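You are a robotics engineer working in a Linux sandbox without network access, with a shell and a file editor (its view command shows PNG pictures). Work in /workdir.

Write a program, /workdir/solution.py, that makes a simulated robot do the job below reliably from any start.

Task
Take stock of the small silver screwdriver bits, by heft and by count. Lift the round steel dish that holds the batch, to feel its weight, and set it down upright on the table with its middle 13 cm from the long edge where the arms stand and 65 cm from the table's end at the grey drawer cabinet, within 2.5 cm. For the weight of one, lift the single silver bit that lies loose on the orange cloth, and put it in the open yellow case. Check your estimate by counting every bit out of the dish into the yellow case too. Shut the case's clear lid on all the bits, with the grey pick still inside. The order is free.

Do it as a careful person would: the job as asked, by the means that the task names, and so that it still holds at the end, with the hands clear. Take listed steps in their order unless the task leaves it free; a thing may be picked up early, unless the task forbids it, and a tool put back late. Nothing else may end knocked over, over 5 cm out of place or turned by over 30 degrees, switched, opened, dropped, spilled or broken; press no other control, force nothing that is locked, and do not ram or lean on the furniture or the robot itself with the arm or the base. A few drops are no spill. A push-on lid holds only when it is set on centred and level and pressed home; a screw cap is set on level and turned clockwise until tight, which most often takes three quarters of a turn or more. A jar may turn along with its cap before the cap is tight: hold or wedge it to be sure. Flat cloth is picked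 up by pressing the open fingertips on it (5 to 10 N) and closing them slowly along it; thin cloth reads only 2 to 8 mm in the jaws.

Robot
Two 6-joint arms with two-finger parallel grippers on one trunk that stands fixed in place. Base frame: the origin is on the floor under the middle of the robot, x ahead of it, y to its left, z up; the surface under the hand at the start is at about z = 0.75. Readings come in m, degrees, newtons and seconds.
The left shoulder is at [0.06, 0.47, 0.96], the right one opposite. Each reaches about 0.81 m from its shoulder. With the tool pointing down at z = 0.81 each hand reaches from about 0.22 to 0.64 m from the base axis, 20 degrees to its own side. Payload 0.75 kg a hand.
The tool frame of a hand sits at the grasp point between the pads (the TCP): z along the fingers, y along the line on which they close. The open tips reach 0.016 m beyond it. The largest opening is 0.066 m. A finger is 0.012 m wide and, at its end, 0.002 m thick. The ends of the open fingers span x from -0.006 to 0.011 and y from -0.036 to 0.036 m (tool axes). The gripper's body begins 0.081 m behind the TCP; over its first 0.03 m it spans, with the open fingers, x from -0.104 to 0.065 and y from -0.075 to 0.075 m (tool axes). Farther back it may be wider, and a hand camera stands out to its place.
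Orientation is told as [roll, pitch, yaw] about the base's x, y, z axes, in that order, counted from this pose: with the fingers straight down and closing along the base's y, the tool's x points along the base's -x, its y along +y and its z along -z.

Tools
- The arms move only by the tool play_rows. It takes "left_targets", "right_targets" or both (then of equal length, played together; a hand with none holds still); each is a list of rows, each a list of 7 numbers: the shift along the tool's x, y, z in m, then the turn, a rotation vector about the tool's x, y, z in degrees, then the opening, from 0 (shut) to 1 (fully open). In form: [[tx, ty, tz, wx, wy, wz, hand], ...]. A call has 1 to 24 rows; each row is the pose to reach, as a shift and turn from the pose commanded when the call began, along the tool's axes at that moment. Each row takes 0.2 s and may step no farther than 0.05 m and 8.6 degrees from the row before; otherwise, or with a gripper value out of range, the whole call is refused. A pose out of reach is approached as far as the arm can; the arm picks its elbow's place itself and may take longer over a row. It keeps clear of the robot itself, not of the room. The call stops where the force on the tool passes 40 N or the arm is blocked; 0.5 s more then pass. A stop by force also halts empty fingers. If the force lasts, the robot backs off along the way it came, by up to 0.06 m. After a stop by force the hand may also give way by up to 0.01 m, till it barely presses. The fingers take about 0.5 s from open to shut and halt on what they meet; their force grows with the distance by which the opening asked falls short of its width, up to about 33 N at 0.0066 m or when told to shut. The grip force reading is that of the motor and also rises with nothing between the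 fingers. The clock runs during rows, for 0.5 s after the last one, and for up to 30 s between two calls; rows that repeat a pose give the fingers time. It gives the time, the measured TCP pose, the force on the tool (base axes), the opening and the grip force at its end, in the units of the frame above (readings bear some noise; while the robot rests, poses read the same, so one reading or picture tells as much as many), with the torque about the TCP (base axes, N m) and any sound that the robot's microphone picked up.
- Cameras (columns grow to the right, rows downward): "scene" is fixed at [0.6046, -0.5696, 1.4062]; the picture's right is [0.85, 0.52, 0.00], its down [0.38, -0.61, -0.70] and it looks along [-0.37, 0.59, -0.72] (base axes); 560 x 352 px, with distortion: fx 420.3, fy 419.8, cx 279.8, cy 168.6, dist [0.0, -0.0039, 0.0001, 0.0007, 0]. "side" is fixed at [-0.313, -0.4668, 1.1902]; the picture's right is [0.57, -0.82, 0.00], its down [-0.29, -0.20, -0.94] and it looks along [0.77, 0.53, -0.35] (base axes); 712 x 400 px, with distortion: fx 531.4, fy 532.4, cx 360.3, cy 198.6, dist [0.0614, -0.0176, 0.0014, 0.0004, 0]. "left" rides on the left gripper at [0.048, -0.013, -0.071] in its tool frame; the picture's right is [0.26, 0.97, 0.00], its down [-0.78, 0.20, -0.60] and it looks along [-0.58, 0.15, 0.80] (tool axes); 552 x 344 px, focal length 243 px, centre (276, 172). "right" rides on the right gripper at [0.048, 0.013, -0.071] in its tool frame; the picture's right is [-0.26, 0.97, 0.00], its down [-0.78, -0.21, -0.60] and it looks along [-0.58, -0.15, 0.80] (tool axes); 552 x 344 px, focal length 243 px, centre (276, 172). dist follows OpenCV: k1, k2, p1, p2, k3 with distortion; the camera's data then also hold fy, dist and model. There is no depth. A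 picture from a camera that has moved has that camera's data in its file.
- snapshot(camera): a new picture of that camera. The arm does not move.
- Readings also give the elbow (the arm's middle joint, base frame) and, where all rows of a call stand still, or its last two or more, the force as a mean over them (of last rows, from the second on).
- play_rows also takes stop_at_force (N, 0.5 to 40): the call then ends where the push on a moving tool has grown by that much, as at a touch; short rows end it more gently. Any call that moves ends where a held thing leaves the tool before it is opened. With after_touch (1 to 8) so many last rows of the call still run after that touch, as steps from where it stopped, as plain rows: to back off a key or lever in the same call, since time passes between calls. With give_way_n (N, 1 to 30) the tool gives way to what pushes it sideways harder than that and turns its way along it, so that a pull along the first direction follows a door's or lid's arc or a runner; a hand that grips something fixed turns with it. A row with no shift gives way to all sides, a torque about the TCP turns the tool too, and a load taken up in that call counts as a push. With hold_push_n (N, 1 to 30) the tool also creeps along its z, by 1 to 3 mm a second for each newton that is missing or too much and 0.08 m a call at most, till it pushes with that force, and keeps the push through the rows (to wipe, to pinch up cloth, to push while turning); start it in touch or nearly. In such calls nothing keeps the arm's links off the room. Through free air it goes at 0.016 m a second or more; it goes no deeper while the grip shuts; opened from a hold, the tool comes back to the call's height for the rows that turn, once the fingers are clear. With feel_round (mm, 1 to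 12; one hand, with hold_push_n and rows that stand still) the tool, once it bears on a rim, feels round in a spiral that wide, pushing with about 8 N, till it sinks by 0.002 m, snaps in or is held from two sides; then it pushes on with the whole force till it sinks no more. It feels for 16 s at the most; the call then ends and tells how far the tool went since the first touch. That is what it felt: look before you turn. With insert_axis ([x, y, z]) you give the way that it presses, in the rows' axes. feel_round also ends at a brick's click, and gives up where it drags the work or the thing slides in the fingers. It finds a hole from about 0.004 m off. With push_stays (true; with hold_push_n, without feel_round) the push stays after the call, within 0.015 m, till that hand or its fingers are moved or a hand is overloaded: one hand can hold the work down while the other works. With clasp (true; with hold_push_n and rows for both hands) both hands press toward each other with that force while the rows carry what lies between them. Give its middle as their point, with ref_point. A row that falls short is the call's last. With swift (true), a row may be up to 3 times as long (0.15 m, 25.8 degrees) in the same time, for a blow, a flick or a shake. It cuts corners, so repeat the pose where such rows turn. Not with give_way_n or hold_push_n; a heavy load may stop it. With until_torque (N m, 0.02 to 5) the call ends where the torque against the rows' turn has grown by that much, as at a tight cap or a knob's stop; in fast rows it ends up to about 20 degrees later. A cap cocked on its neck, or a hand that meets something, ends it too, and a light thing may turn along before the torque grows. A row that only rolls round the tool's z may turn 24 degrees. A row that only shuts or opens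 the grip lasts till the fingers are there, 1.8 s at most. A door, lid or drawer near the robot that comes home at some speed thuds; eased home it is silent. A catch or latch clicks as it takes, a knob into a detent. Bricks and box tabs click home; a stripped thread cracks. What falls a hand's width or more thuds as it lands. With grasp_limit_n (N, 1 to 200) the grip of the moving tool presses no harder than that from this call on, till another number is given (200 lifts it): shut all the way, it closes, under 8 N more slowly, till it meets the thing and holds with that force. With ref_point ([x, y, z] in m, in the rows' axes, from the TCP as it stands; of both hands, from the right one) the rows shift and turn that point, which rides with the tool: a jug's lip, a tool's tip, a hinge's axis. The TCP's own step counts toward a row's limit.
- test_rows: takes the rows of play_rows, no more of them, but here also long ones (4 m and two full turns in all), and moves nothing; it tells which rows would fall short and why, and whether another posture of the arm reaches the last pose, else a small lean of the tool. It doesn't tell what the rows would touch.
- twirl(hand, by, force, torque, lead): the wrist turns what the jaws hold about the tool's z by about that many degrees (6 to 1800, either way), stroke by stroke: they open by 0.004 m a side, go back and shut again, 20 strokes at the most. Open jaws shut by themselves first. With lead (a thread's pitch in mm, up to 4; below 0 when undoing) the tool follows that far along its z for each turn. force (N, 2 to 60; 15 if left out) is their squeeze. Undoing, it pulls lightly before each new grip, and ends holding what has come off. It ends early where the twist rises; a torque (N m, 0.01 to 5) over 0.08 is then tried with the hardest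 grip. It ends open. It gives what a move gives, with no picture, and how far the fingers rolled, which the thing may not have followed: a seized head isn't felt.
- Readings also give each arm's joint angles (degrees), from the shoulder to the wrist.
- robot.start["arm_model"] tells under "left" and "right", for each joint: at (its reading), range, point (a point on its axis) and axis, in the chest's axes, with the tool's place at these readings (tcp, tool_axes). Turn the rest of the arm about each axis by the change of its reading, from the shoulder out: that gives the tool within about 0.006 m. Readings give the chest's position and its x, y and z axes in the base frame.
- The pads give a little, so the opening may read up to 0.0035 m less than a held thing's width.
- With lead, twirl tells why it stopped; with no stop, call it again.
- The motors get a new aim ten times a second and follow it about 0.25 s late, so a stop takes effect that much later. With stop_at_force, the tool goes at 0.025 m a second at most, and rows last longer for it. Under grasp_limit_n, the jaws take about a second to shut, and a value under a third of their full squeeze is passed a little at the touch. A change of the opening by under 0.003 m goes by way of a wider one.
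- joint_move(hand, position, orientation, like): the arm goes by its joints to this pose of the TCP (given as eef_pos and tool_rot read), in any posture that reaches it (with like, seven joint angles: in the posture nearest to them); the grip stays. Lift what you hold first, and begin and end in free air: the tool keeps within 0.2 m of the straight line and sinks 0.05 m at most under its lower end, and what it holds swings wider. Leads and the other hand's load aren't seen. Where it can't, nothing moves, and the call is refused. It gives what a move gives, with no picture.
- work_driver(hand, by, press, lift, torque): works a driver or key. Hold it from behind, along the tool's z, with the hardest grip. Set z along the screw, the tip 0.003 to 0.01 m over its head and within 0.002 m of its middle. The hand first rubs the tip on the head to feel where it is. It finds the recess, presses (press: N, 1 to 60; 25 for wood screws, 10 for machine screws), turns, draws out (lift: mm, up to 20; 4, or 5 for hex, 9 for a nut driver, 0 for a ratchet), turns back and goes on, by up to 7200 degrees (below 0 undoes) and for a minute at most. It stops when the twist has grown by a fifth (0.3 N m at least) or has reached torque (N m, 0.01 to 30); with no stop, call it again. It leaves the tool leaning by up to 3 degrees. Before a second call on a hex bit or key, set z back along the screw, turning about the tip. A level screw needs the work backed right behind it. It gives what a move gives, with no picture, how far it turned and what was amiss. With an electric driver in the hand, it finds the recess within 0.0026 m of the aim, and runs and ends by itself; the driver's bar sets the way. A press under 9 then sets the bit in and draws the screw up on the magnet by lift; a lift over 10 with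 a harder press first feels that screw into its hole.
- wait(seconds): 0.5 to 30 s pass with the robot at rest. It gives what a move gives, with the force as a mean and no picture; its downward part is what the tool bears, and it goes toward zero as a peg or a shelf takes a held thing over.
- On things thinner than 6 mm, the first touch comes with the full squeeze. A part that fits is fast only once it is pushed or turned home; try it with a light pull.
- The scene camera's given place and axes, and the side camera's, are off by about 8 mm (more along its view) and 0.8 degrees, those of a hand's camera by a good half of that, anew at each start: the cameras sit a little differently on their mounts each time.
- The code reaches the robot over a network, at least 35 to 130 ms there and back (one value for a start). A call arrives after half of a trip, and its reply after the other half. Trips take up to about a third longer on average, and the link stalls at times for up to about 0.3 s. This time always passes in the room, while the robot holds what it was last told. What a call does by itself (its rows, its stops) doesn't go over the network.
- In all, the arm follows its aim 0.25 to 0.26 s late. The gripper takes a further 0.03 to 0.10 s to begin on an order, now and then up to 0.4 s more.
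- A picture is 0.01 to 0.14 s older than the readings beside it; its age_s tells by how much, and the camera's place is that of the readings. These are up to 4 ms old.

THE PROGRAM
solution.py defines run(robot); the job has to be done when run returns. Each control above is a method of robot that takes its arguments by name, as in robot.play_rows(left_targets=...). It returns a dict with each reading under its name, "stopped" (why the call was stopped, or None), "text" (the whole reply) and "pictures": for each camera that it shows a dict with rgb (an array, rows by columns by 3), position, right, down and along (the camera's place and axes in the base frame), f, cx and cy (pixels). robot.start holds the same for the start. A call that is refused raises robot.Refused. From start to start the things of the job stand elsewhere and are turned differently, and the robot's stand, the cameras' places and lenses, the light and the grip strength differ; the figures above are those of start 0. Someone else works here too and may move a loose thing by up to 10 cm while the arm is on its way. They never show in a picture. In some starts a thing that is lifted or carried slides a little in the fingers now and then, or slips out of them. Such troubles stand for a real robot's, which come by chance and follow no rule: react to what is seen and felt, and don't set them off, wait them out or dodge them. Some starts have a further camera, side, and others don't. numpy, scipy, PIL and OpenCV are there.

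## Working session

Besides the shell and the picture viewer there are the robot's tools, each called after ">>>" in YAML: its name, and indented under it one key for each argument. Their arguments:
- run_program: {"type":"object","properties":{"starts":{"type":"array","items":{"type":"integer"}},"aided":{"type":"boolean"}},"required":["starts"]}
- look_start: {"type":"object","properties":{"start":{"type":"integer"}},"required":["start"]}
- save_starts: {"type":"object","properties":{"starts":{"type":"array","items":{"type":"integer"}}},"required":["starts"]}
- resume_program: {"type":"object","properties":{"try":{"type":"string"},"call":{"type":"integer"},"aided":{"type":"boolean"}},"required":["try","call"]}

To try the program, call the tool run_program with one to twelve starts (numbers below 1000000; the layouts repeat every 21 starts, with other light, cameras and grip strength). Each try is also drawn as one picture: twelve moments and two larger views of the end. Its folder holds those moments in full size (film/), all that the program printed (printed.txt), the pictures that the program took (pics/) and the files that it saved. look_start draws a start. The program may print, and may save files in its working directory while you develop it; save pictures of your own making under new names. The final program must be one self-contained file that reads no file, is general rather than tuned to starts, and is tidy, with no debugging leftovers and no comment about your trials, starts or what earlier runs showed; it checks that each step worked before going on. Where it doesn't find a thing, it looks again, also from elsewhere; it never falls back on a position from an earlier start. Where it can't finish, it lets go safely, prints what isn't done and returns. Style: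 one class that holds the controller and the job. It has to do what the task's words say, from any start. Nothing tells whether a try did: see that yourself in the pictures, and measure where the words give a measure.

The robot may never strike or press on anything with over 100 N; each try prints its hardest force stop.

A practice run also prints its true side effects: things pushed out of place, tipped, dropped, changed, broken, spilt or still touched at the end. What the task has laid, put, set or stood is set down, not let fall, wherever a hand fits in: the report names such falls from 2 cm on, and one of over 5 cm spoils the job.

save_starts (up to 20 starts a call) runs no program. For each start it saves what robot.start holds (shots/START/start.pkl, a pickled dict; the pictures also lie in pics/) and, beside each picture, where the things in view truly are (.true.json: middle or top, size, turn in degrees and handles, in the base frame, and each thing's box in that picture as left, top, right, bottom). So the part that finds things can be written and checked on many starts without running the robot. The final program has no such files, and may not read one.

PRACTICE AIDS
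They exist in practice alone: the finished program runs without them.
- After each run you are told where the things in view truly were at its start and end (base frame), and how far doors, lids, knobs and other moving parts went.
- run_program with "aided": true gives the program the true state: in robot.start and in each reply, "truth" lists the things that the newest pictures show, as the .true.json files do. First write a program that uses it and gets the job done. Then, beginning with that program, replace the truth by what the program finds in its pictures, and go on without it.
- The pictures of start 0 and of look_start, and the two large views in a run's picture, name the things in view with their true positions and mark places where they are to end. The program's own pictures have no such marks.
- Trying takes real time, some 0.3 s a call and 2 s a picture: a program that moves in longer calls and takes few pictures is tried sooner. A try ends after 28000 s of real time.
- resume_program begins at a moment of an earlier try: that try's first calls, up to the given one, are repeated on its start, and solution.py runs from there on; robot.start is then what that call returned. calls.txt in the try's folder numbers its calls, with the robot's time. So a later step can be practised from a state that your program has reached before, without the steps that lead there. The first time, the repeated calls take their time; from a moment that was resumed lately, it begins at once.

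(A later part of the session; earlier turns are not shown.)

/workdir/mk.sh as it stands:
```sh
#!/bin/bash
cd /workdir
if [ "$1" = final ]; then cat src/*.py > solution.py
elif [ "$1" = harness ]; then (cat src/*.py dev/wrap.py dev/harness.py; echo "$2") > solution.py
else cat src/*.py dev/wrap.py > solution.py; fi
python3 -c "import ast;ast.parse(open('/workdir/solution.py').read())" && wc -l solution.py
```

```bash
cd /workdir && cat src/b_core.py
```

```text
class Stocktaker:
    """Controller, eyes and job."""

    def __init__(self, robot):
        self.robot = robot
        self.reading = robot.start
        self.failures = (GiveUp, robot.Refused, np.linalg.LinAlgError)
        self.state = np.zeros(33)
        self.covariance = np.diag(np.r_[ARM_SIGMA, ARM_SIGMA, [0.3, 0.3, 0.1], LOOSE["case"], LOOSE["dish"]] ** 2)
        self.state[STATE["table"]] = 0.2, -0.6, 0.0  # only a point to start the search for the corner from
        self.seen = set()
        self.hinge_votes = 0.0
        self.busy = set(HANDS)  # hands that are not parked
        self.calibrated = set()  # hands that have seen a thing closely from several sides
        self.clicked = False  # the lid's latch has been heard
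        self.stowed = []  # bits seen in the case, in its axes
        self.laid = 0  # bits that the fingers have let go of in the case
        self.loose = 0  # 1 once the loose bit is in the case
        self.batch = 0  # bits known to belong to the dish
        self.drops = []  # where bits left the fingers unasked
        self.misses = []  # where the fingers found no bit
        self.swings = cycle(SEARCH_SWINGS)  # so that a second search does not have the same blind spots
        self.arms = {hand: self.make_arm(hand) for hand in HANDS}
        for hand in HANDS:
            self.take_readings(hand)

    # ------------------------------------------------------------------ kinematics

    def make_arm(self, hand):
        start = self.robot.start
        model, picture = start["arm_model"][hand], start["pictures"][hand]
        chest = np.array(start["chest position"])
        axes = np.array(model["axis"])[JOINTS]
        position, tool = self.read_tool(hand)
        lens, lens_axes = self.read_camera(picture)
        return SimpleNamespace(
            zero=np.radians(model["at"])[JOINTS], limits=np.radians(model["range"])[JOINTS],
            points=np.array(model["point"])[JOINTS] + chest, axes=axes / np.linalg.norm(axes, axis=1)[:, None],
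            tcp=np.array(model["tcp"]) + chest, tool=Rotation.from_matrix(np.array(model["tool_axes"]).T).as_matrix(),
            shoulder=np.array(model["point"][1]) + chest,
            mount=(tool.T @ (lens - position), tool.T @ lens_axes), mount_error=np.zeros(6),
            joints=None, command=(position, tool), slip=np.zeros(6), lag=SHOULDER_LAG.copy(), opening=FULL_GAP,
            taken_at=None)

    def read_tool(self, hand):
        axes = Rotation.from_euler("xyz", self.reading[hand + "_tool_rot"], degrees=True).as_matrix() @ DOWN
        return np.array(self.reading[hand + "_eef_pos"]), axes

    @staticmethod
    def read_camera(picture):
        axes = np.column_stack([picture["right"], picture["down"], picture["along"]])
        return np.array(picture["position"]), Rotation.from_matrix(axes).as_matrix()

    def forward(self, hand, joints):
        """TCP, tool axes and Jacobian at these joint angles."""
        arm = self.arms[hand]
        rotation, shift, axes, points = np.eye(3), np.zeros(3), [], []
        for axis, point, angle in zip(arm.axes, arm.points, joints - arm.zero):
            axes.append(rotation @ axis)
            points.append(rotation @ point + shift)
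            rotation = rotation @ turn(axis * angle)
            shift = points[-1] - rotation @ point
        tcp = rotation @ arm.tcp + shift
        return tcp, rotation @ arm.tool, np.vstack([np.cross(axes, tcp - points).T, np.transpose(axes)])

    def inverse(self, hand, tcp, tool, joints):
        """Joint angles near the given ones that put the tool there, or None."""
        for _ in range(40):
            now, axes, jacobian = self.forward(hand, joints)
            error = np.r_[tcp - now, turn_of(tool @ axes.T)]
            if np.abs(error).max() < 2e-6:
                return joints
            step = np.linalg.solve(jacobian.T @ jacobian + 1e-6 * np.eye(6), jacobian.T @ error)
            joints = joints + step * min(1.0, 0.4 / np.abs(step).max())
        return None

    def true_tool(self, hand, joints, state=None):
        """Where the tool truly is when the motors read these angles."""
        errors = (self.state if state is None else state)[STATE[hand]]
        tcp, tool, _ = self.forward(hand, joints + errors[:6])
        tilt, shoulder = turn(errors[9:]), self.arms[hand].shoulder
        return shoulder + tilt @ (tcp - shoulder) + errors[6:9], tilt @ tool

    def joints_for(self, hand, pose, near=None):
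        """Motor angles that truly put the fingertips at pose, or None."""
        arm, errors, tool = self.arms[hand], self.state[STATE[hand]], tool_axes(pose)
        if near is None:
            reach = pose[:2] - arm.shoulder[:2]
            bearing = np.arctan2(reach[1], reach[0])
            near = np.array([-SIDE[hand] * bearing, 0.5, 1.1, 0, 1.4, SIDE[hand] * (np.radians(pose[3]) - bearing)])
        tilt = turn(errors[9:])
        tcp = arm.shoulder + tilt.T @ (pose[:3] - tool @ TIP - errors[6:9] - arm.shoulder)
        joints = self.inverse(hand, tcp, tilt.T @ tool, near + errors[:6])
        return None if joints is None else joints - errors[:6]

    def stretch(self, hand, pose):
        return np.linalg.norm(pose[:3] - WRIST_TO_TIP * tool_axes(pose)[:, 2] - self.arms[hand].shoulder)

    def reaches(self, hand, pose):
        if self.stretch(hand, pose) > STRETCH:
            return False
        joints, limits = self.joints_for(hand, pose), self.arms[hand].limits
        return joints is not None and (joints > limits[:, 0] + 0.06).all() and (joints < limits[:, 1] - 0.06).all()

    def pose(self, hand):
        """The true pose of the fingertips, with the yaw counted as the wrist has turned."""
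        joints = self.arms[hand].joints
        tcp, tool = self.true_tool(hand, joints)
        angles = Rotation.from_matrix(tool @ DOWN).as_euler("ZXY", degrees=True)
        wound = np.degrees(SIDE[hand] * (joints[5] - joints[0]))
        angles[0] = wound + wrap(angles[0] - wound, 360)
        return np.r_[tcp + tool @ TIP, angles]

    # ------------------------------------------------------------------ motion

    def take_readings(self, hand):
        angles = np.radians(self.reading[hand + "_joint angles"])[JOINTS]
        joints = self.inverse(hand, *self.read_tool(hand), angles)
        self.arms[hand].joints = angles if joints is None else joints

    def gap(self, hand):
        return self.reading[hand + "_finger_gap"]

    @staticmethod
    def expected_lag(arm):
        """Reading less command for each joint; arm.slip tells which way (-1 to 1) each joint last moved."""
        sinking = (arm.slip[1] + 1) / 2
        return (1 - sinking) * arm.lag[0] + sinking * arm.lag[1] - JOINT_DRAG * arm.slip

    def play(self, hand, commands, opening):
        """Play commanded tool poses; False if the robot stopped them."""
        arm = self.arms[hand]
        arm.opening = opening
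        for first in range(0, len(commands), 24):
            part, (origin, axes) = commands[first:first + 24], arm.command
            rows = [np.r_[axes.T @ (tcp - origin), np.degrees(turn_of(axes.T @ tool)), opening / FULL_GAP].tolist()
                    for tcp, tool in part]
            self.reading = self.robot.play_rows(**{hand + "_targets": rows})
            self.take_readings(hand)
            stopped = self.reading["stopped"] or "out of reach" in self.reading["text"]
            arm.command = self.read_tool(hand) if stopped else part[-1]
            self.clicked |= "click" in str(self.reading.get("heard"))
            if arm.taken_at is not None and (self.gap(hand) < EMPTY_GAP or "left the tool" in str(stopped)):
                arm.taken_at = None
                raise Slipped
            if stopped:
                return False
        return True

    def grip(self, hand, opening):
        """Open or shut the fingers; a stop by force halts them, so it may take several goes."""
        return any(self.play(hand, [self.arms[hand].command], opening) for _ in range(3))

    def move(self, hand, *poses, opening=None, speed=0.15, rest=0, free=True):
        """Take the fingertips along straight lines through poses. A free move ends in the air.

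        With the arm stretched out, friction alone can set off the force stop; the move then goes on more slowly."""
        for slowness in (1, 2, 4):
            track = [self.pose(hand)]
            for pose in poses:
                change = pose - track[-1]
                stretch = max(self.stretch(hand, pose), self.stretch(hand, track[-1]))
                step = 0.2 * min(speed, np.interp(stretch, (0.5, 0.58), (0.15, 0.075))) / slowness
                count = int(max(np.linalg.norm(change[:3]) / step, np.linalg.norm(change[3:]) * slowness / 7.0)) + 1
                track += list(np.linspace(track[-1], pose, count + 1)[1:])
            if self.follow(hand, track[1:], self.arms[hand].opening if opening is None else opening, rest, free):
                return
            apart = np.linalg.norm((track[:-1] - self.pose(hand)) * [1, 1, 1, 0.002, 0.002, 0.002], axis=1)
            poses = track[apart.argmin() + 1:]
        raise GiveUp(f"the {hand} arm is blocked")

    def follow(self, hand, track, opening, rest, free):
        """Play one row for each pose, leading every joint by its friction; in free air, learn that friction."""
        arm = self.arms[hand]
        joints, commands = arm.joints, [arm.command]
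        for last, pose in zip([self.pose(hand)] + track, track):
            target = self.joints_for(hand, pose, joints)
            if target is None:
                raise GiveUp("a pose is out of the arm's reach")
            arm.slip, joints = np.clip(arm.slip + (target - joints) / 0.0025, -1, 1), target
            commands += self.steps(commands[-1], self.forward(hand, joints - self.expected_lag(arm))[:2],
                                   min(np.linalg.norm((pose - last)[:3]) + 0.014, 0.048))
        done = self.play(hand, commands[1:] + commands[-1:] * rest, opening)
        commanded = self.inverse(hand, *arm.command, arm.joints)
        if done and free and commanded is not None:
            surprise = arm.joints - commanded - self.expected_lag(arm)
            arm.lag += np.outer([0.8 - 0.2 * arm.slip[1], 0.8 + 0.2 * arm.slip[1]], surprise)
        return done

    @staticmethod
    def steps(start, end, longest):
        """Commands from start to end, none longer than that nor turning more than a row may."""
        shift, twist = end[0] - start[0], turn_of(end[1] @ start[1].T)
        count = int(max(np.linalg.norm(shift) / longest, np.degrees(np.linalg.norm(twist)) / 8.4)) + 1
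        return [(start[0] + shift * k / count, turn(twist * k / count) @ start[1]) for k in range(1, count + 1)]

    # ------------------------------------------------------------------ pictures and calibration

    def picture(self, hand):
        return self.make_view(hand, self.robot.snapshot(camera=hand)["pictures"][hand])

    def look(self, hand, table=False):
        """Take a picture with that hand's camera and learn from it; under its lid the case has another outline."""
        view = self.picture(hand)
        self.learn(view, ["table"] * table + ["case"] * (not self.clicked) + ["dish"])
        return view

    def make_view(self, hand, picture):
        arm = self.arms[hand]
        lens, axes = self.read_camera(picture)
        tool = axes @ arm.mount[1].T
        joints = self.inverse(hand, lens - tool @ arm.mount[0], tool, arm.joints)
        rgb = cv2.GaussianBlur(picture["rgb"].astype(np.float32) / 255, (0, 0), 0.6)
        return SimpleNamespace(hand=hand, rgb=rgb, f=picture["f"], centre=np.array([picture["cx"], picture["cy"]]),
                               joints=arm.joints if joints is None else joints, gap=self.gap(hand),
                               position=None, axes=None, clear=None, found={}, moved=set())

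    def on_tool(self, view, error=None):
        """The view's camera in the tool frame."""
        arm = self.arms[view.hand]
        error = arm.mount_error if error is None else error
        return SimpleNamespace(position=arm.mount[0] + error[:3], axes=turn(error[3:]) @ arm.mount[1],
                               f=view.f, centre=view.centre)

    def aim(self, view, state, own=np.zeros(6)):
        """Set the view's camera pose from a state of the filter and the picture's own small error."""
        tcp, tool = self.true_tool(view.hand, view.joints, state)
        camera = self.on_tool(view)
        view.position, view.axes = tcp + tool @ camera.position + own[:3], turn(own[3:]) @ tool @ camera.axes

    def find_fingers(self, views):
        """Fit the camera's seat on the hand to the outline of the open fingers."""
        edges = finger_edges(FULL_GAP, -1) + finger_edges(FULL_GAP, 1)
        shares = np.linspace(0.15, 0.85, 8)
        points = np.array([start + share * run for start, run, _ in edges for share in shares])
        tangents = np.array([sense * run / np.linalg.norm(run) for _, run, sense in edges for _ in shares])
        shades = [-np.minimum(view.rgb[..., 0], 0.6) for view in views]
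        camera = self.on_tool(views[0], np.zeros(6))
        normals = picture_normals(camera, points, tangents)[1]
        shifts = np.array(list(product(np.arange(-0.012, 0.0121, 0.001), repeat=3)))
        pixels = project(camera, points - shifts[:, None])[0]
        contrast = sum(sample(shade, pixels - 2 * normals) - sample(shade, pixels + 2 * normals) for shade in shades)
        error = np.r_[shifts[contrast.sum(1).argmax()], 0, 0, 0]
        sigma = np.r_[[0.004] * 3, np.radians([0.25] * 3)]
        for window in (4, 2):
            pixels = project(self.on_tool(views[0], error), points)[0]
            found = [find_edges(shade, pixels, normals, window) for shade in shades]

            def misfit(scaled):
                pixels = project(self.on_tool(views[0], scaled * sigma), points)[0]
                return np.concatenate([((pixels - edge) * normals).sum(1)[fall > 0.06] for edge, fall in found]
                                      + [0.4 * scaled])

            error = least_squares(misfit, error / sigma, loss="soft_l1", f_scale=0.5).x * sigma
        self.arms[views[0].hand].mount_error = error

    def clear_of_fingers(self, view):
        """1 where the picture shows the room, 0 where it may show the hand's own fingers."""
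        clear = np.ones(view.rgb.shape[:2], np.uint8)
        camera = self.on_tool(view)
        for side, corners in product((-1, 1), FINGER_HULLS):
            corners = (np.array(corners) / 1000 + [0, view.gap / 2, 0]) * [1, side, 1]
            cv2.fillConvexPoly(clear, cv2.convexHull(np.round(project(camera, corners)[0]).astype(np.int32)), 0)
        return cv2.erode(clear, np.ones((7, 7)), borderValue=0).astype(np.float32)

    @staticmethod
    def colours(view):
        """Masks of cloth, yellow and grey; hues are counted from the cloth's, as cameras have a colour cast."""
        hue, saturation, value = cv2.split(cv2.cvtColor(view.rgb, cv2.COLOR_RGB2HSV))
        hue = wrap(hue, 360)
        orange = (view.clear > 0) & (saturation > 0.6) & (value > 0.35) & (hue > 5) & (hue < 26)
        cast, light = (np.median(hue[orange]), np.median(value[orange])) if orange.sum() > 500 else (17.0, 0.8)
        hue -= cast
        gloss = (saturation < 0.72) & (value > 0.85) & (hue < 20)
        cloth = (hue > -18) & ((hue < 6.5) | gloss) & (saturation > np.where(value > 0.85, 0.22, 0.55))
        yellow = (hue > 17) & (hue < 52) & (saturation > 0.4) & (value > 0.25) & ~cloth
        return {"cloth": cloth, "lit cloth": cloth & (value > 0.58 * light), "yellow": yellow,
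                "grey": (saturation < 0.45) & (view.rgb[..., 2] < view.rgb[..., 0] + 0.14) & ~cloth}

    @staticmethod
    def from_above(view, places, z, *images):
        """Which of the places on the level z the view shows, and each image as seen there."""
        pixels, depth = project(view, at_height(places, z))
        known = (sample(view.clear, pixels) > 0.99) & (depth > 0.02)
        known &= np.linalg.norm(places - view.position[:2], axis=-1) < 2.2 * (view.position[2] - z)
        return [known] + [sample(np.float32(image), pixels) * known for image in images]

    def spot_dish(self, view, masks):
        """A grey disc with cloth all round it."""
        places = grid(view.position, 0.45, 0.003)
        known, grey, cloth = self.from_above(view, places, DISH_RIM_Z, masks["grey"], masks["cloth"])
        radius = np.linalg.norm(grid((0, 0), 0.1, 0.003), axis=-1)
        whole, band = radius < DISH_RADIUS, np.abs(radius - DISH_RADIUS + 0.008) < 0.008
        ring = np.abs(radius - DISH_RADIUS - 0.009) < 0.008
        inner, outer = correlate(known, band) / band.sum(), correlate(known, ring) / ring.sum()
        filled = correlate(grey, whole) / np.maximum(correlate(known, whole), 1)
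        rim, around = correlate(grey, band) / band.sum(), correlate(cloth, ring) / ring.sum()
        score = np.where((filled > 0.7) & (np.minimum(inner, outer) > 0.36), 2 * (rim + around) - inner - outer, 0)
        best = peak_of(score)
        if score[best] > 0 and rim[best] > 0.7 * inner[best] and around[best] > 0.62 * outer[best]:
            return np.r_[places[best], 0.0]
        return None

    def spot_case(self, view, masks):
        """A yellow rectangle of the case's size with cloth round it."""
        places = grid(view.position, 0.45, 0.004)
        known, yellow, cloth = self.from_above(view, places, CASE_RIM_Z, masks["yellow"], masks["cloth"])
        radius = np.linalg.norm(grid((0, 0), 0.11, 0.004), axis=-1)
        rough = np.minimum(correlate(yellow, radius < 0.05), correlate(cloth, (radius > 0.07) & (radius < 0.11)))
        if rough.max() < 100:
            return None
        places = grid(places[peak_of(rough)], 0.13, 0.002)
        known, yellow, cloth = self.from_above(view, places, CASE_RIM_Z, masks["yellow"], masks["cloth"])
        tries = []
        for yaw in np.radians(np.arange(-90, 90, 4)):
            beyond = (np.abs(to_local(np.array([0, 0, yaw]), grid((0, 0), 0.09, 0.002))) - CASE_HALF).max(-1)
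            box, ring = beyond < 0, (beyond > 0) & (beyond < 0.012)
            score = correlate(yellow - cloth, box) + correlate(cloth - yellow, ring)
            tries.append((score.max(), yaw, peak_of(score), box, ring))
        _, yaw, best, box, ring = max(tries, key=lambda one: one[0])
        shown, filled = correlate(known, box)[best], correlate(yellow, box)[best]
        edged = correlate(cloth, ring)[best] > max(0.55 * correlate(known, ring)[best], 0.3 * ring.sum())
        return np.r_[places[best], yaw] if shown > 0.55 * box.sum() and filled > 0.55 * shown and edged else None

    def spot_table(self, view, masks, axis):
        """Points on the near edge (axis 0) or on the right end (axis 1) of the cloth and their normal, or None."""
        places = grid(view.position, 0.45, 0.003)
        known, cloth = self.from_above(view, places, TABLE_Z, masks["lit cloth"])
        cloth = cv2.morphologyEx(np.uint8(cloth > 0.5), cv2.MORPH_OPEN, np.ones((5, 5))) > 0
        first = np.expand_dims(cloth.argmax(axis), axis)
        shown = (first > 5) & np.take_along_axis(known, np.maximum(first - 5, 0), axis)
        border = np.take_along_axis(places, first[..., None], axis)[shown]
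        if len(border) < 40:
            return None
        normals = heading(axis * np.pi / 2 + np.radians(np.arange(-16, 16.1, 0.5)))
        levels = border @ normals
        support = (np.abs(levels[:, None] - levels[None]) < 0.003).sum(1)
        point, best = peak_of(support)
        beyond = known & (places @ normals[:, best] < levels[point, best] - 0.008)
        if support[point, best] < 40 or beyond.sum() < 300 or cloth[beyond].mean() > 0.04:
            return None
        return border[np.abs(levels[:, best] - levels[point, best]) < 0.003], normals[:, best]

    def match(self, view, thing, place, window, part=slice(None)):
        """Outline points of the thing (own axes), the edges found near them in the picture, and the normals."""
        red, green, blue = cv2.split(view.rgb)
        image = {"table": red - green, "case": green - blue, "dish": blue - red}[thing]
        points, normals, z = outline(thing)
        points, normals = points[part], normals[part]
        world = at_height(to_world(place, points), z)
        tangents = at_height(to_world(place * [0, 0, 1], normals[:, ::-1] * [1, -1]), 0)
        pixels, normals = picture_normals(view, world, tangents)
        edges, fall = find_edges(image, pixels, normals, window)
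        shown = (sample(view.clear, pixels) > 0.99)
        shown &= np.linalg.norm(world - view.position, axis=1) < 2.4 * (view.position[2] - z)
        good = shown & (fall > 0.03) & (sample(view.clear, edges) > 0.99)
        return SimpleNamespace(thing=thing, points=points[good], z=z, edges=edges[good], normals=normals[good],
                               shown=shown.sum())

    def misfit(self, view, matches, state):
        """Pixels between outlines and edges; the last six numbers of the state are the picture's own error."""
        self.aim(view, state, state[33:])
        return np.concatenate([((project(view, at_height(to_world(state[STATE[m.thing]], m.points), m.z))[0]
                                 - m.edges) * m.normals).sum(1) for m in matches])

    def solve(self, view, matches, prior, covariance, start, tolerances):
        """Iterated Kalman update that heeds edges less the farther they lie beyond each tolerance in turn."""
        sigma = np.concatenate([np.full(len(m.points), 3.0 if m.thing == "table" else 1.6) for m in matches])
        information, state = np.linalg.inv(covariance), start
        for tolerance in tolerances:
            error = self.misfit(view, matches, state)
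            jacobian = np.zeros((len(error), 39))
            for index in np.r_[STATE[view.hand], 24:39]:
                jacobian[:, index] = (self.misfit(view, matches, state + 1e-6 * np.eye(39)[index]) - error) / 1e-6
            weighted = jacobian.T / (sigma ** 2 * (1 + (error / tolerance) ** 2))
            total = information + weighted @ jacobian
            state = state + np.linalg.solve(total, information @ (prior - state) - weighted @ error)
        self.aim(view, state, state[33:])
        return state, np.linalg.inv(total)

    def update(self, view, matches, covariance, start, tolerances):
        state, covariance = self.solve(view, matches, np.r_[self.state, view.own], covariance, start, tolerances)
        self.state, view.own, view.covariance = state[:33], state[33:], covariance

    def learn(self, view, things):
        """Find the things in the view; update their places and the arm's calibration."""
        view.clear = self.clear_of_fingers(view)
        view.own = np.zeros(6)
        view.covariance = np.diag(np.r_[np.zeros(33), VIEW_SIGMA ** 2])
        view.covariance[:33, :33] = self.covariance + np.diag(np.r_[ARM_SIGMA, ARM_SIGMA, np.zeros(9)] * 0.02) ** 2
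        self.aim(view, self.state)
        view.masks = self.colours(view)
        for thing in things:
            if thing == "table":
                self.learn_table(view)
            elif self.learn_thing(view, thing):
                view.found[thing] = self.place(thing)
            self.aim(view, self.state, view.own)
        self.covariance = view.covariance[:33, :33]
        if "case" in view.found:
            self.vote_on_hinge(view)

    def learn_table(self, view):
        points, normals, _ = outline("table")
        for axis, name in enumerate(("edge", "end")):
            line = self.spot_table(view, view.masks, axis)
            if line is None:
                continue
            border, normal = line
            if name not in self.seen:
                self.state[24 + axis] += np.median(to_local(self.place("table"), border)[:, axis])
            elif np.median(np.abs(to_local(self.place("table"), border)[:, axis])) > 0.06:
                continue
            corner = self.place("table")[:2]
            place = np.r_[corner + normal * ((border - corner) @ normal).mean(),
                          np.arctan2(normal[1], normal[0]) - axis * np.pi / 2]
            apart = np.abs(points[:, None, 1 - axis] - to_local(place, border)[:, 1 - axis]).min(1)
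            match = self.match(view, "table", place, 5, (normals[:, axis] < 0) & (apart < 0.003))
            if len(match.points) >= 8:
                self.update(view, [match], view.covariance, np.r_[self.state, view.own], (100, 20, 5, 2, 1))
                self.seen.add(name)

    def fit_outline(self, view, thing, start, covariance, share):
        """State, covariance and match that lay at least that share of the outline on the picture's edges, or None."""
        own, prior = STATE[thing], np.r_[self.state, view.own]
        state = prior.copy()
        state[own] = np.r_[start[:2], prior[own][2] + wrap(start[2] - prior[own][2], np.pi)]
        wide = 4 + 0.004 * view.f / (view.position[2] - TABLE_Z)
        for window, tolerances in ((wide, (30, 8, 3)), (5, (2, 1)), (3, (2, 1))):
            match = self.match(view, thing, state[own], window)
            if len(match.points) < 25:
                return None
            state, spread = self.solve(view, [match], prior, covariance, state, tolerances)
        fitting = (np.abs(self.misfit(view, [match], state)) < 1.5).sum()
        return (state, spread, match) if fitting >= max(25, share * match.shown) else None

    def learn_thing(self, view, thing):
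        """Fit the thing's outline as if it might have been moved; hold it to its known place if it has not."""
        own, firm, loose = STATE[thing], view.covariance.copy(), view.covariance.copy()
        loose[own, own] += np.diag(LOOSE[thing]) ** 2
        spotted = (self.spot_case if thing == "case" else self.spot_dish)(view, view.masks)
        for start in [spotted] * (spotted is not None) + [self.place(thing)] * (thing in self.seen):
            self.aim(view, self.state, view.own)
            fit = self.fit_outline(view, thing, start, loose, 0.6 if thing == "case" and start is spotted else 0.72)
            if fit:
                break
        else:
            return False
        state, spread, match = fit
        slack = np.diag(0.004 * np.array(LOOSE[thing])) ** 2
        shift = state[own] - self.place(thing)
        if shift @ np.linalg.solve(firm[own, own] + spread[own, own] + 4 * slack, shift) > 14:
            view.moved.add(thing)
            if thing == "case":
                self.hinge_votes = min(self.hinge_votes, 0.5)
        firm[own, own] += slack
        self.update(view, [match], loose if thing in view.moved or thing not in self.seen else firm, state, (2, 1, 1))
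        self.seen.add(thing)
        return True

    def place(self, thing):
        return self.state[STATE[thing]].copy()

    def vote_on_hinge(self, view):
        """The ribs in the case tell which long side bears the hinge."""
        strength = []
        for sense in (1, -1):
            ridges = []
            for start, end in sense * np.array(CASE_RIBS):
                across = (end - start)[::-1] / np.linalg.norm(end - start)
                strip = np.linspace(start, end, 30)[:, None] + np.arange(-0.004, 0.0041, 0.0005)[:, None] * across
                known, green = self.from_above(view, to_world(self.place("case"), strip), CASE_RIM_Z - 0.002,
                                               view.rgb[..., 1])
                green = green[known.all(1)]
                if len(green) > 8:
                    ridges.append(np.median(2 * green[:, 4:-4] - green[:, :-8] - green[:, 8:], axis=0).max())
            strength.append(np.mean(ridges) if ridges else np.nan)
        self.hinge_votes += np.nan_to_num((strength[0] - strength[1]) / (np.abs(strength).sum() + 0.05))
        if self.hinge_votes < 0:
            self.hinge_votes *= -1
            self.state[STATE["case"]][2] = wrap(self.place("case")[2] + np.pi, 2 * np.pi)
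```

```bash
cd /workdir && ./mk.sh harness "KINDS, SALT, CASE_DY, BIT_X = ('bit',), 4, 0.02, (0.203, 0.5)"
```

```text
1377 solution.py
```

>>> run_program:
  starts: [2,6,5,10]
  aided: true

```text
start 2: the program ran to its end; ended at 351 s after 208 calls; force stops 0; side effects: none; picture: runs/021_start2/film.png
truly, at the start (base frame, m): steel parts dish middle [0.33, -0.15, 0.771], turned -90.0 degrees; driver bit middle [0.266, 0.07, 0.752], turned -90.0 degrees; yellow bit case middle [0.349, 0.04, 0.756], turned -90.0 degrees; driver bit middle [0.346, -0.135, 0.766], turned -90.0 degrees; driver bit middle [0.316, -0.165, 0.766], turned -90.0 degrees; bit case lid middle [0.415, 0.04, 0.786], turned to 125.3 degrees (shut 0.0, open 180.0); plastic opening pick middle [0.343, 0.081, 0.755], turned -90.0 degrees; blue parts tray middle [0.57, -0.17, 0.759], turned -87.0 degrees; hair dryer cord middle [0.576, 0.208, 0.756]; dusting brush middle [0.594, -0.369, 0.754], turned -6.0 degrees
truly, at the end (base frame, m): steel parts dish middle [0.317, 0.2, 0.771], turned -89.0 degrees; driver bit middle [0.343, 0.017, 0.758], turned 0.0 degrees; yellow bit case middle [0.348, 0.045, 0.756], turned -90.0 degrees; driver bit middle [0.364, -0.009, 0.756], turned -3.0 degrees; driver bit middle [0.338, -0.002, 0.756], turned 0.0 degrees; bit case lid middle [0.349, 0.045, 0.766], turned to 0.0 degrees (shut 0.0, open 180.0); dusting brush middle [0.594, -0.369, 0.754], turned -6.0 degrees; plastic opening pick middle [0.342, 0.086, 0.755], turned -90.0 degrees; hair dryer cord middle [0.576, 0.208, 0.756]; hair dryer middle [0.595, 0.631, 0.792], turned -99.0 degrees
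truly, parts that move: bit case lid turns from 0 (shut) to 180 (open) degrees: 125.3 at the start, 0 to 125.8 on the way, 0 at the end; dryer heat switch slides from 0 (shut) to 9 (open) mm: -0 at the start, -0 to -0 on the way, -0 at the end; dryer power switch slides from 0 (shut) to 9 (open) mm: -0 at the start, -0 to -0 on the way, -0 at the end; socket box switch turns from -12 (shut) to 12 (open) degrees: 12 at the start, 12 to 12 on the way, 12 at the end
HARNESS bit [-47. -32.] 54
One bit weighs 0.0 N; the joints tell no finer than about 1 N.
put [0.208 0.04 ] [-216.    0.  -30.]
One bit weighs 0.0 N; the joints tell no finer than about 1 N.
The dish with its batch weighs about 2.0 N.
By count the batch is 2 bits; 3 bits in all are seen in the case.

start 6: the program ran to its end; ended at 348 s after 217 calls; force stops 0; side effects: none; picture: runs/021_start6/film.png
truly, at the start (base frame, m): steel parts dish middle [0.33, -0.15, 0.771], turned -90.0 degrees; orange work table top [0.64, 0.473, 0.75], turned -90.0 degrees; driver bit middle [0.266, 0.07, 0.752], turned -90.0 degrees; yellow bit case middle [0.349, 0.04, 0.756], turned -90.0 degrees; driver bit middle [0.346, -0.135, 0.766], turned -90.0 degrees; driver bit middle [0.316, -0.165, 0.766], turned -90.0 degrees; bit case lid middle [0.415, 0.04, 0.786], turned to 125.3 degrees (shut 0.0, open 180.0); blue parts tray middle [0.57, -0.17, 0.759], turned -87.0 degrees; plastic opening pick middle [0.343, 0.081, 0.755], turned -90.0 degrees; hair dryer cord middle [0.576, 0.208, 0.756]; dusting brush middle [0.594, -0.369, 0.754], turned -6.0 degrees; spare hard drive middle [0.73, -0.17, 0.753], turned -82.0 degrees; spare memory module middle [0.73, -0.29, 0.752], turned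 -102.0 degrees
truly, at the end (base frame, m): steel parts dish middle [0.31, 0.199, 0.771], turned -96.0 degrees; orange work table top [0.64, 0.473, 0.75], turned -90.0 degrees; driver bit middle [0.335, 0.018, 0.756], turned 0.0 degrees; yellow bit case middle [0.346, 0.046, 0.756], turned -90.0 degrees; driver bit middle [0.365, -0.007, 0.756], turned 0.0 degrees; driver bit middle [0.336, -0.004, 0.756], turned 0.0 degrees; bit case lid middle [0.347, 0.046, 0.766], turned to 0.0 degrees (shut 0.0, open 180.0); dusting brush middle [0.594, -0.369, 0.754], turned -6.0 degrees; plastic opening pick middle [0.34, 0.085, 0.755], turned -90.0 degrees; hair dryer cord middle [0.576, 0.208, 0.756]; hair dryer middle [0.595, 0.631, 0.792], turned -99.0 degrees
truly, parts that move: bit case lid turns from 0 (shut) to 180 (open) degrees: 125.3 at the start, 0 to 126.1 on the way, 0 at the end; dryer heat switch slides from 0 (shut) to 9 (open) mm: -0 at the start, -0 to -0 on the way, -0 at the end; dryer power switch slides from 0 (shut) to 9 (open) mm: -0 at the start, -0 to -0 on the way, -0 at the end; socket box switch turns from -12 (shut) to 12 (open) degrees: 12 at the start, 12 to 12 on the way, 12 at the end
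HARNESS bit [  3. -80.] -52
One bit weighs 0.2 N; the joints tell no finer than about 1 N.
put [ 0.269 -0.012] [-142.    0.    0.]
One bit weighs 1.0 N; the joints tell no finer than about 1 N.
The dish with its batch weighs about 2.8 N.
By count the batch is 2 bits; 3 bits in all are seen in the case.

start 5: the program ran to its end; ended at 329 s after 198 calls; force stops 0; side effects: none; picture: runs/021_start5/film.png
truly, at the start (base frame, m): steel parts dish middle [0.33, -0.15, 0.771], turned -90.0 degrees; driver bit middle [0.266, 0.07, 0.752], turned -90.0 degrees; yellow bit case middle [0.349, 0.04, 0.756], turned -90.0 degrees; driver bit middle [0.346, -0.135, 0.766], turned -90.0 degrees; driver bit middle [0.316, -0.165, 0.766], turned -90.0 degrees; bit case lid middle [0.415, 0.04, 0.786], turned to 125.3 degrees (shut 0.0, open 180.0); plastic opening pick middle [0.343, 0.081, 0.755], turned -90.0 degrees; hair dryer cord middle [0.576, 0.208, 0.756]; blue parts tray middle [0.57, -0.17, 0.759], turned -87.0 degrees; dusting brush middle [0.594, -0.369, 0.754], turned -6.0 degrees
truly, at the end (base frame, m): steel parts dish middle [0.313, 0.202, 0.771], turned -95.0 degrees; driver bit middle [0.337, 0.015, 0.756], turned -1.0 degrees; yellow bit case middle [0.348, 0.041, 0.756], turned -90.0 degrees; driver bit middle [0.337, -0.009, 0.756], turned -1.0 degrees; driver bit middle [0.365, -0.012, 0.756], turned 0.0 degrees; bit case lid middle [0.349, 0.041, 0.766], turned to 0.1 degrees (shut 0.0, open 180.0); dusting brush middle [0.594, -0.369, 0.754], turned -6.0 degrees; plastic opening pick middle [0.342, 0.082, 0.755], turned -90.0 degrees; hair dryer cord middle [0.576, 0.208, 0.756]; hair dryer middle [0.595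, 0.631, 0.792], turned -99.0 degrees
truly, parts that move: bit case lid turns from 0 (shut) to 180 (open) degrees: 125.3 at the start, 0.1 to 125.5 on the way, 0.1 at the end; dryer power switch slides from 0 (shut) to 9 (open) mm: -0 at the start, -0 to -0 on the way, -0 at the end; dryer heat switch slides from 0 (shut) to 9 (open) mm: -0 at the start, -0 to -0 on the way, -0 at the end; socket box switch turns from -12 (shut) to 12 (open) degrees: 12 at the start, 12 to 12 on the way, 12 at the end
HARNESS bit [-69. -41.] 90
One bit weighs 0.4 N; the joints tell no finer than about 1 N.
put [0.203 0.023] [-0.  0. 15.]
One bit weighs 0.0 N; the joints tell no finer than about 1 N.
The dish with its batch weighs about 3.0 N.
By count the batch is 2 bits; 3 bits in all are seen in the case.

start 10: the program ran to its end; ended at 323 s after 203 calls; force stops 0; side effects: none; picture: runs/021_start10/film.png
truly, at the start (base frame, m): steel parts dish middle [0.33, -0.1, 0.771], turned -90.0 degrees; driver bit middle [0.266, 0.12, 0.752], turned -90.0 degrees; yellow bit case middle [0.349, 0.09, 0.756], turned -90.0 degrees; driver bit middle [0.346, -0.085, 0.766], turned -90.0 degrees; driver bit middle [0.316, -0.115, 0.766], turned -90.0 degrees; bit case lid middle [0.415, 0.09, 0.786], turned to 125.3 degrees (shut 0.0, open 180.0); plastic opening pick middle [0.343, 0.131, 0.755], turned -90.0 degrees; blue parts tray middle [0.57, -0.12, 0.759], turned -87.0 degrees; hair dryer cord middle [0.576, 0.258, 0.756]; dusting brush middle [0.594, -0.319, 0.754], turned -6.0 degrees
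truly, at the end (base frame, m): steel parts dish middle [0.323, 0.25, 0.771], turned -85.0 degrees; orange work table top [0.64, 0.522, 0.75], turned -90.0 degrees; driver bit middle [0.338, 0.065, 0.756], turned 1.0 degrees; yellow bit case middle [0.346, 0.093, 0.756], turned -90.0 degrees; driver bit middle [0.363, 0.039, 0.756], turned 0.0 degrees; driver bit middle [0.337, 0.044, 0.756], turned 0.0 degrees; bit case lid middle [0.347, 0.093, 0.766], turned to 0.0 degrees (shut 0.0, open 180.0); plastic opening pick middle [0.341, 0.134, 0.755], turned -90.0 degrees; hair dryer cord middle [0.576, 0.258, 0.756]; dusting brush middle [0.594, -0.319, 0.754], turned -6.0 degrees
truly, parts that move: bit case lid turns from 0 (shut) to 180 (open) degrees: 125.3 at the start, 0 to 125.6 on the way, 0 at the end; dryer heat switch slides from 0 (shut) to 9 (open) mm: -0 at the start, -0 to -0 on the way, -0 at the end; socket box switch turns from -12 (shut) to 12 (open) degrees: 12 at the start, 12 to 12 on the way, 12 at the end
HARNESS bit [23. 46.] -23
One bit weighs 0.0 N; the joints tell no finer than about 1 N.
put [0.288 0.161] [-113.    0.    0.]
One bit weighs 0.4 N; the joints tell no finer than about 1 N.
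The dish with its batch weighs about 2.9 N.
By count the batch is 2 bits; 3 bits in all are seen in the case.
```

```bash
cd /workdir && ./mk.sh
```

```text
1331 solution.py
```

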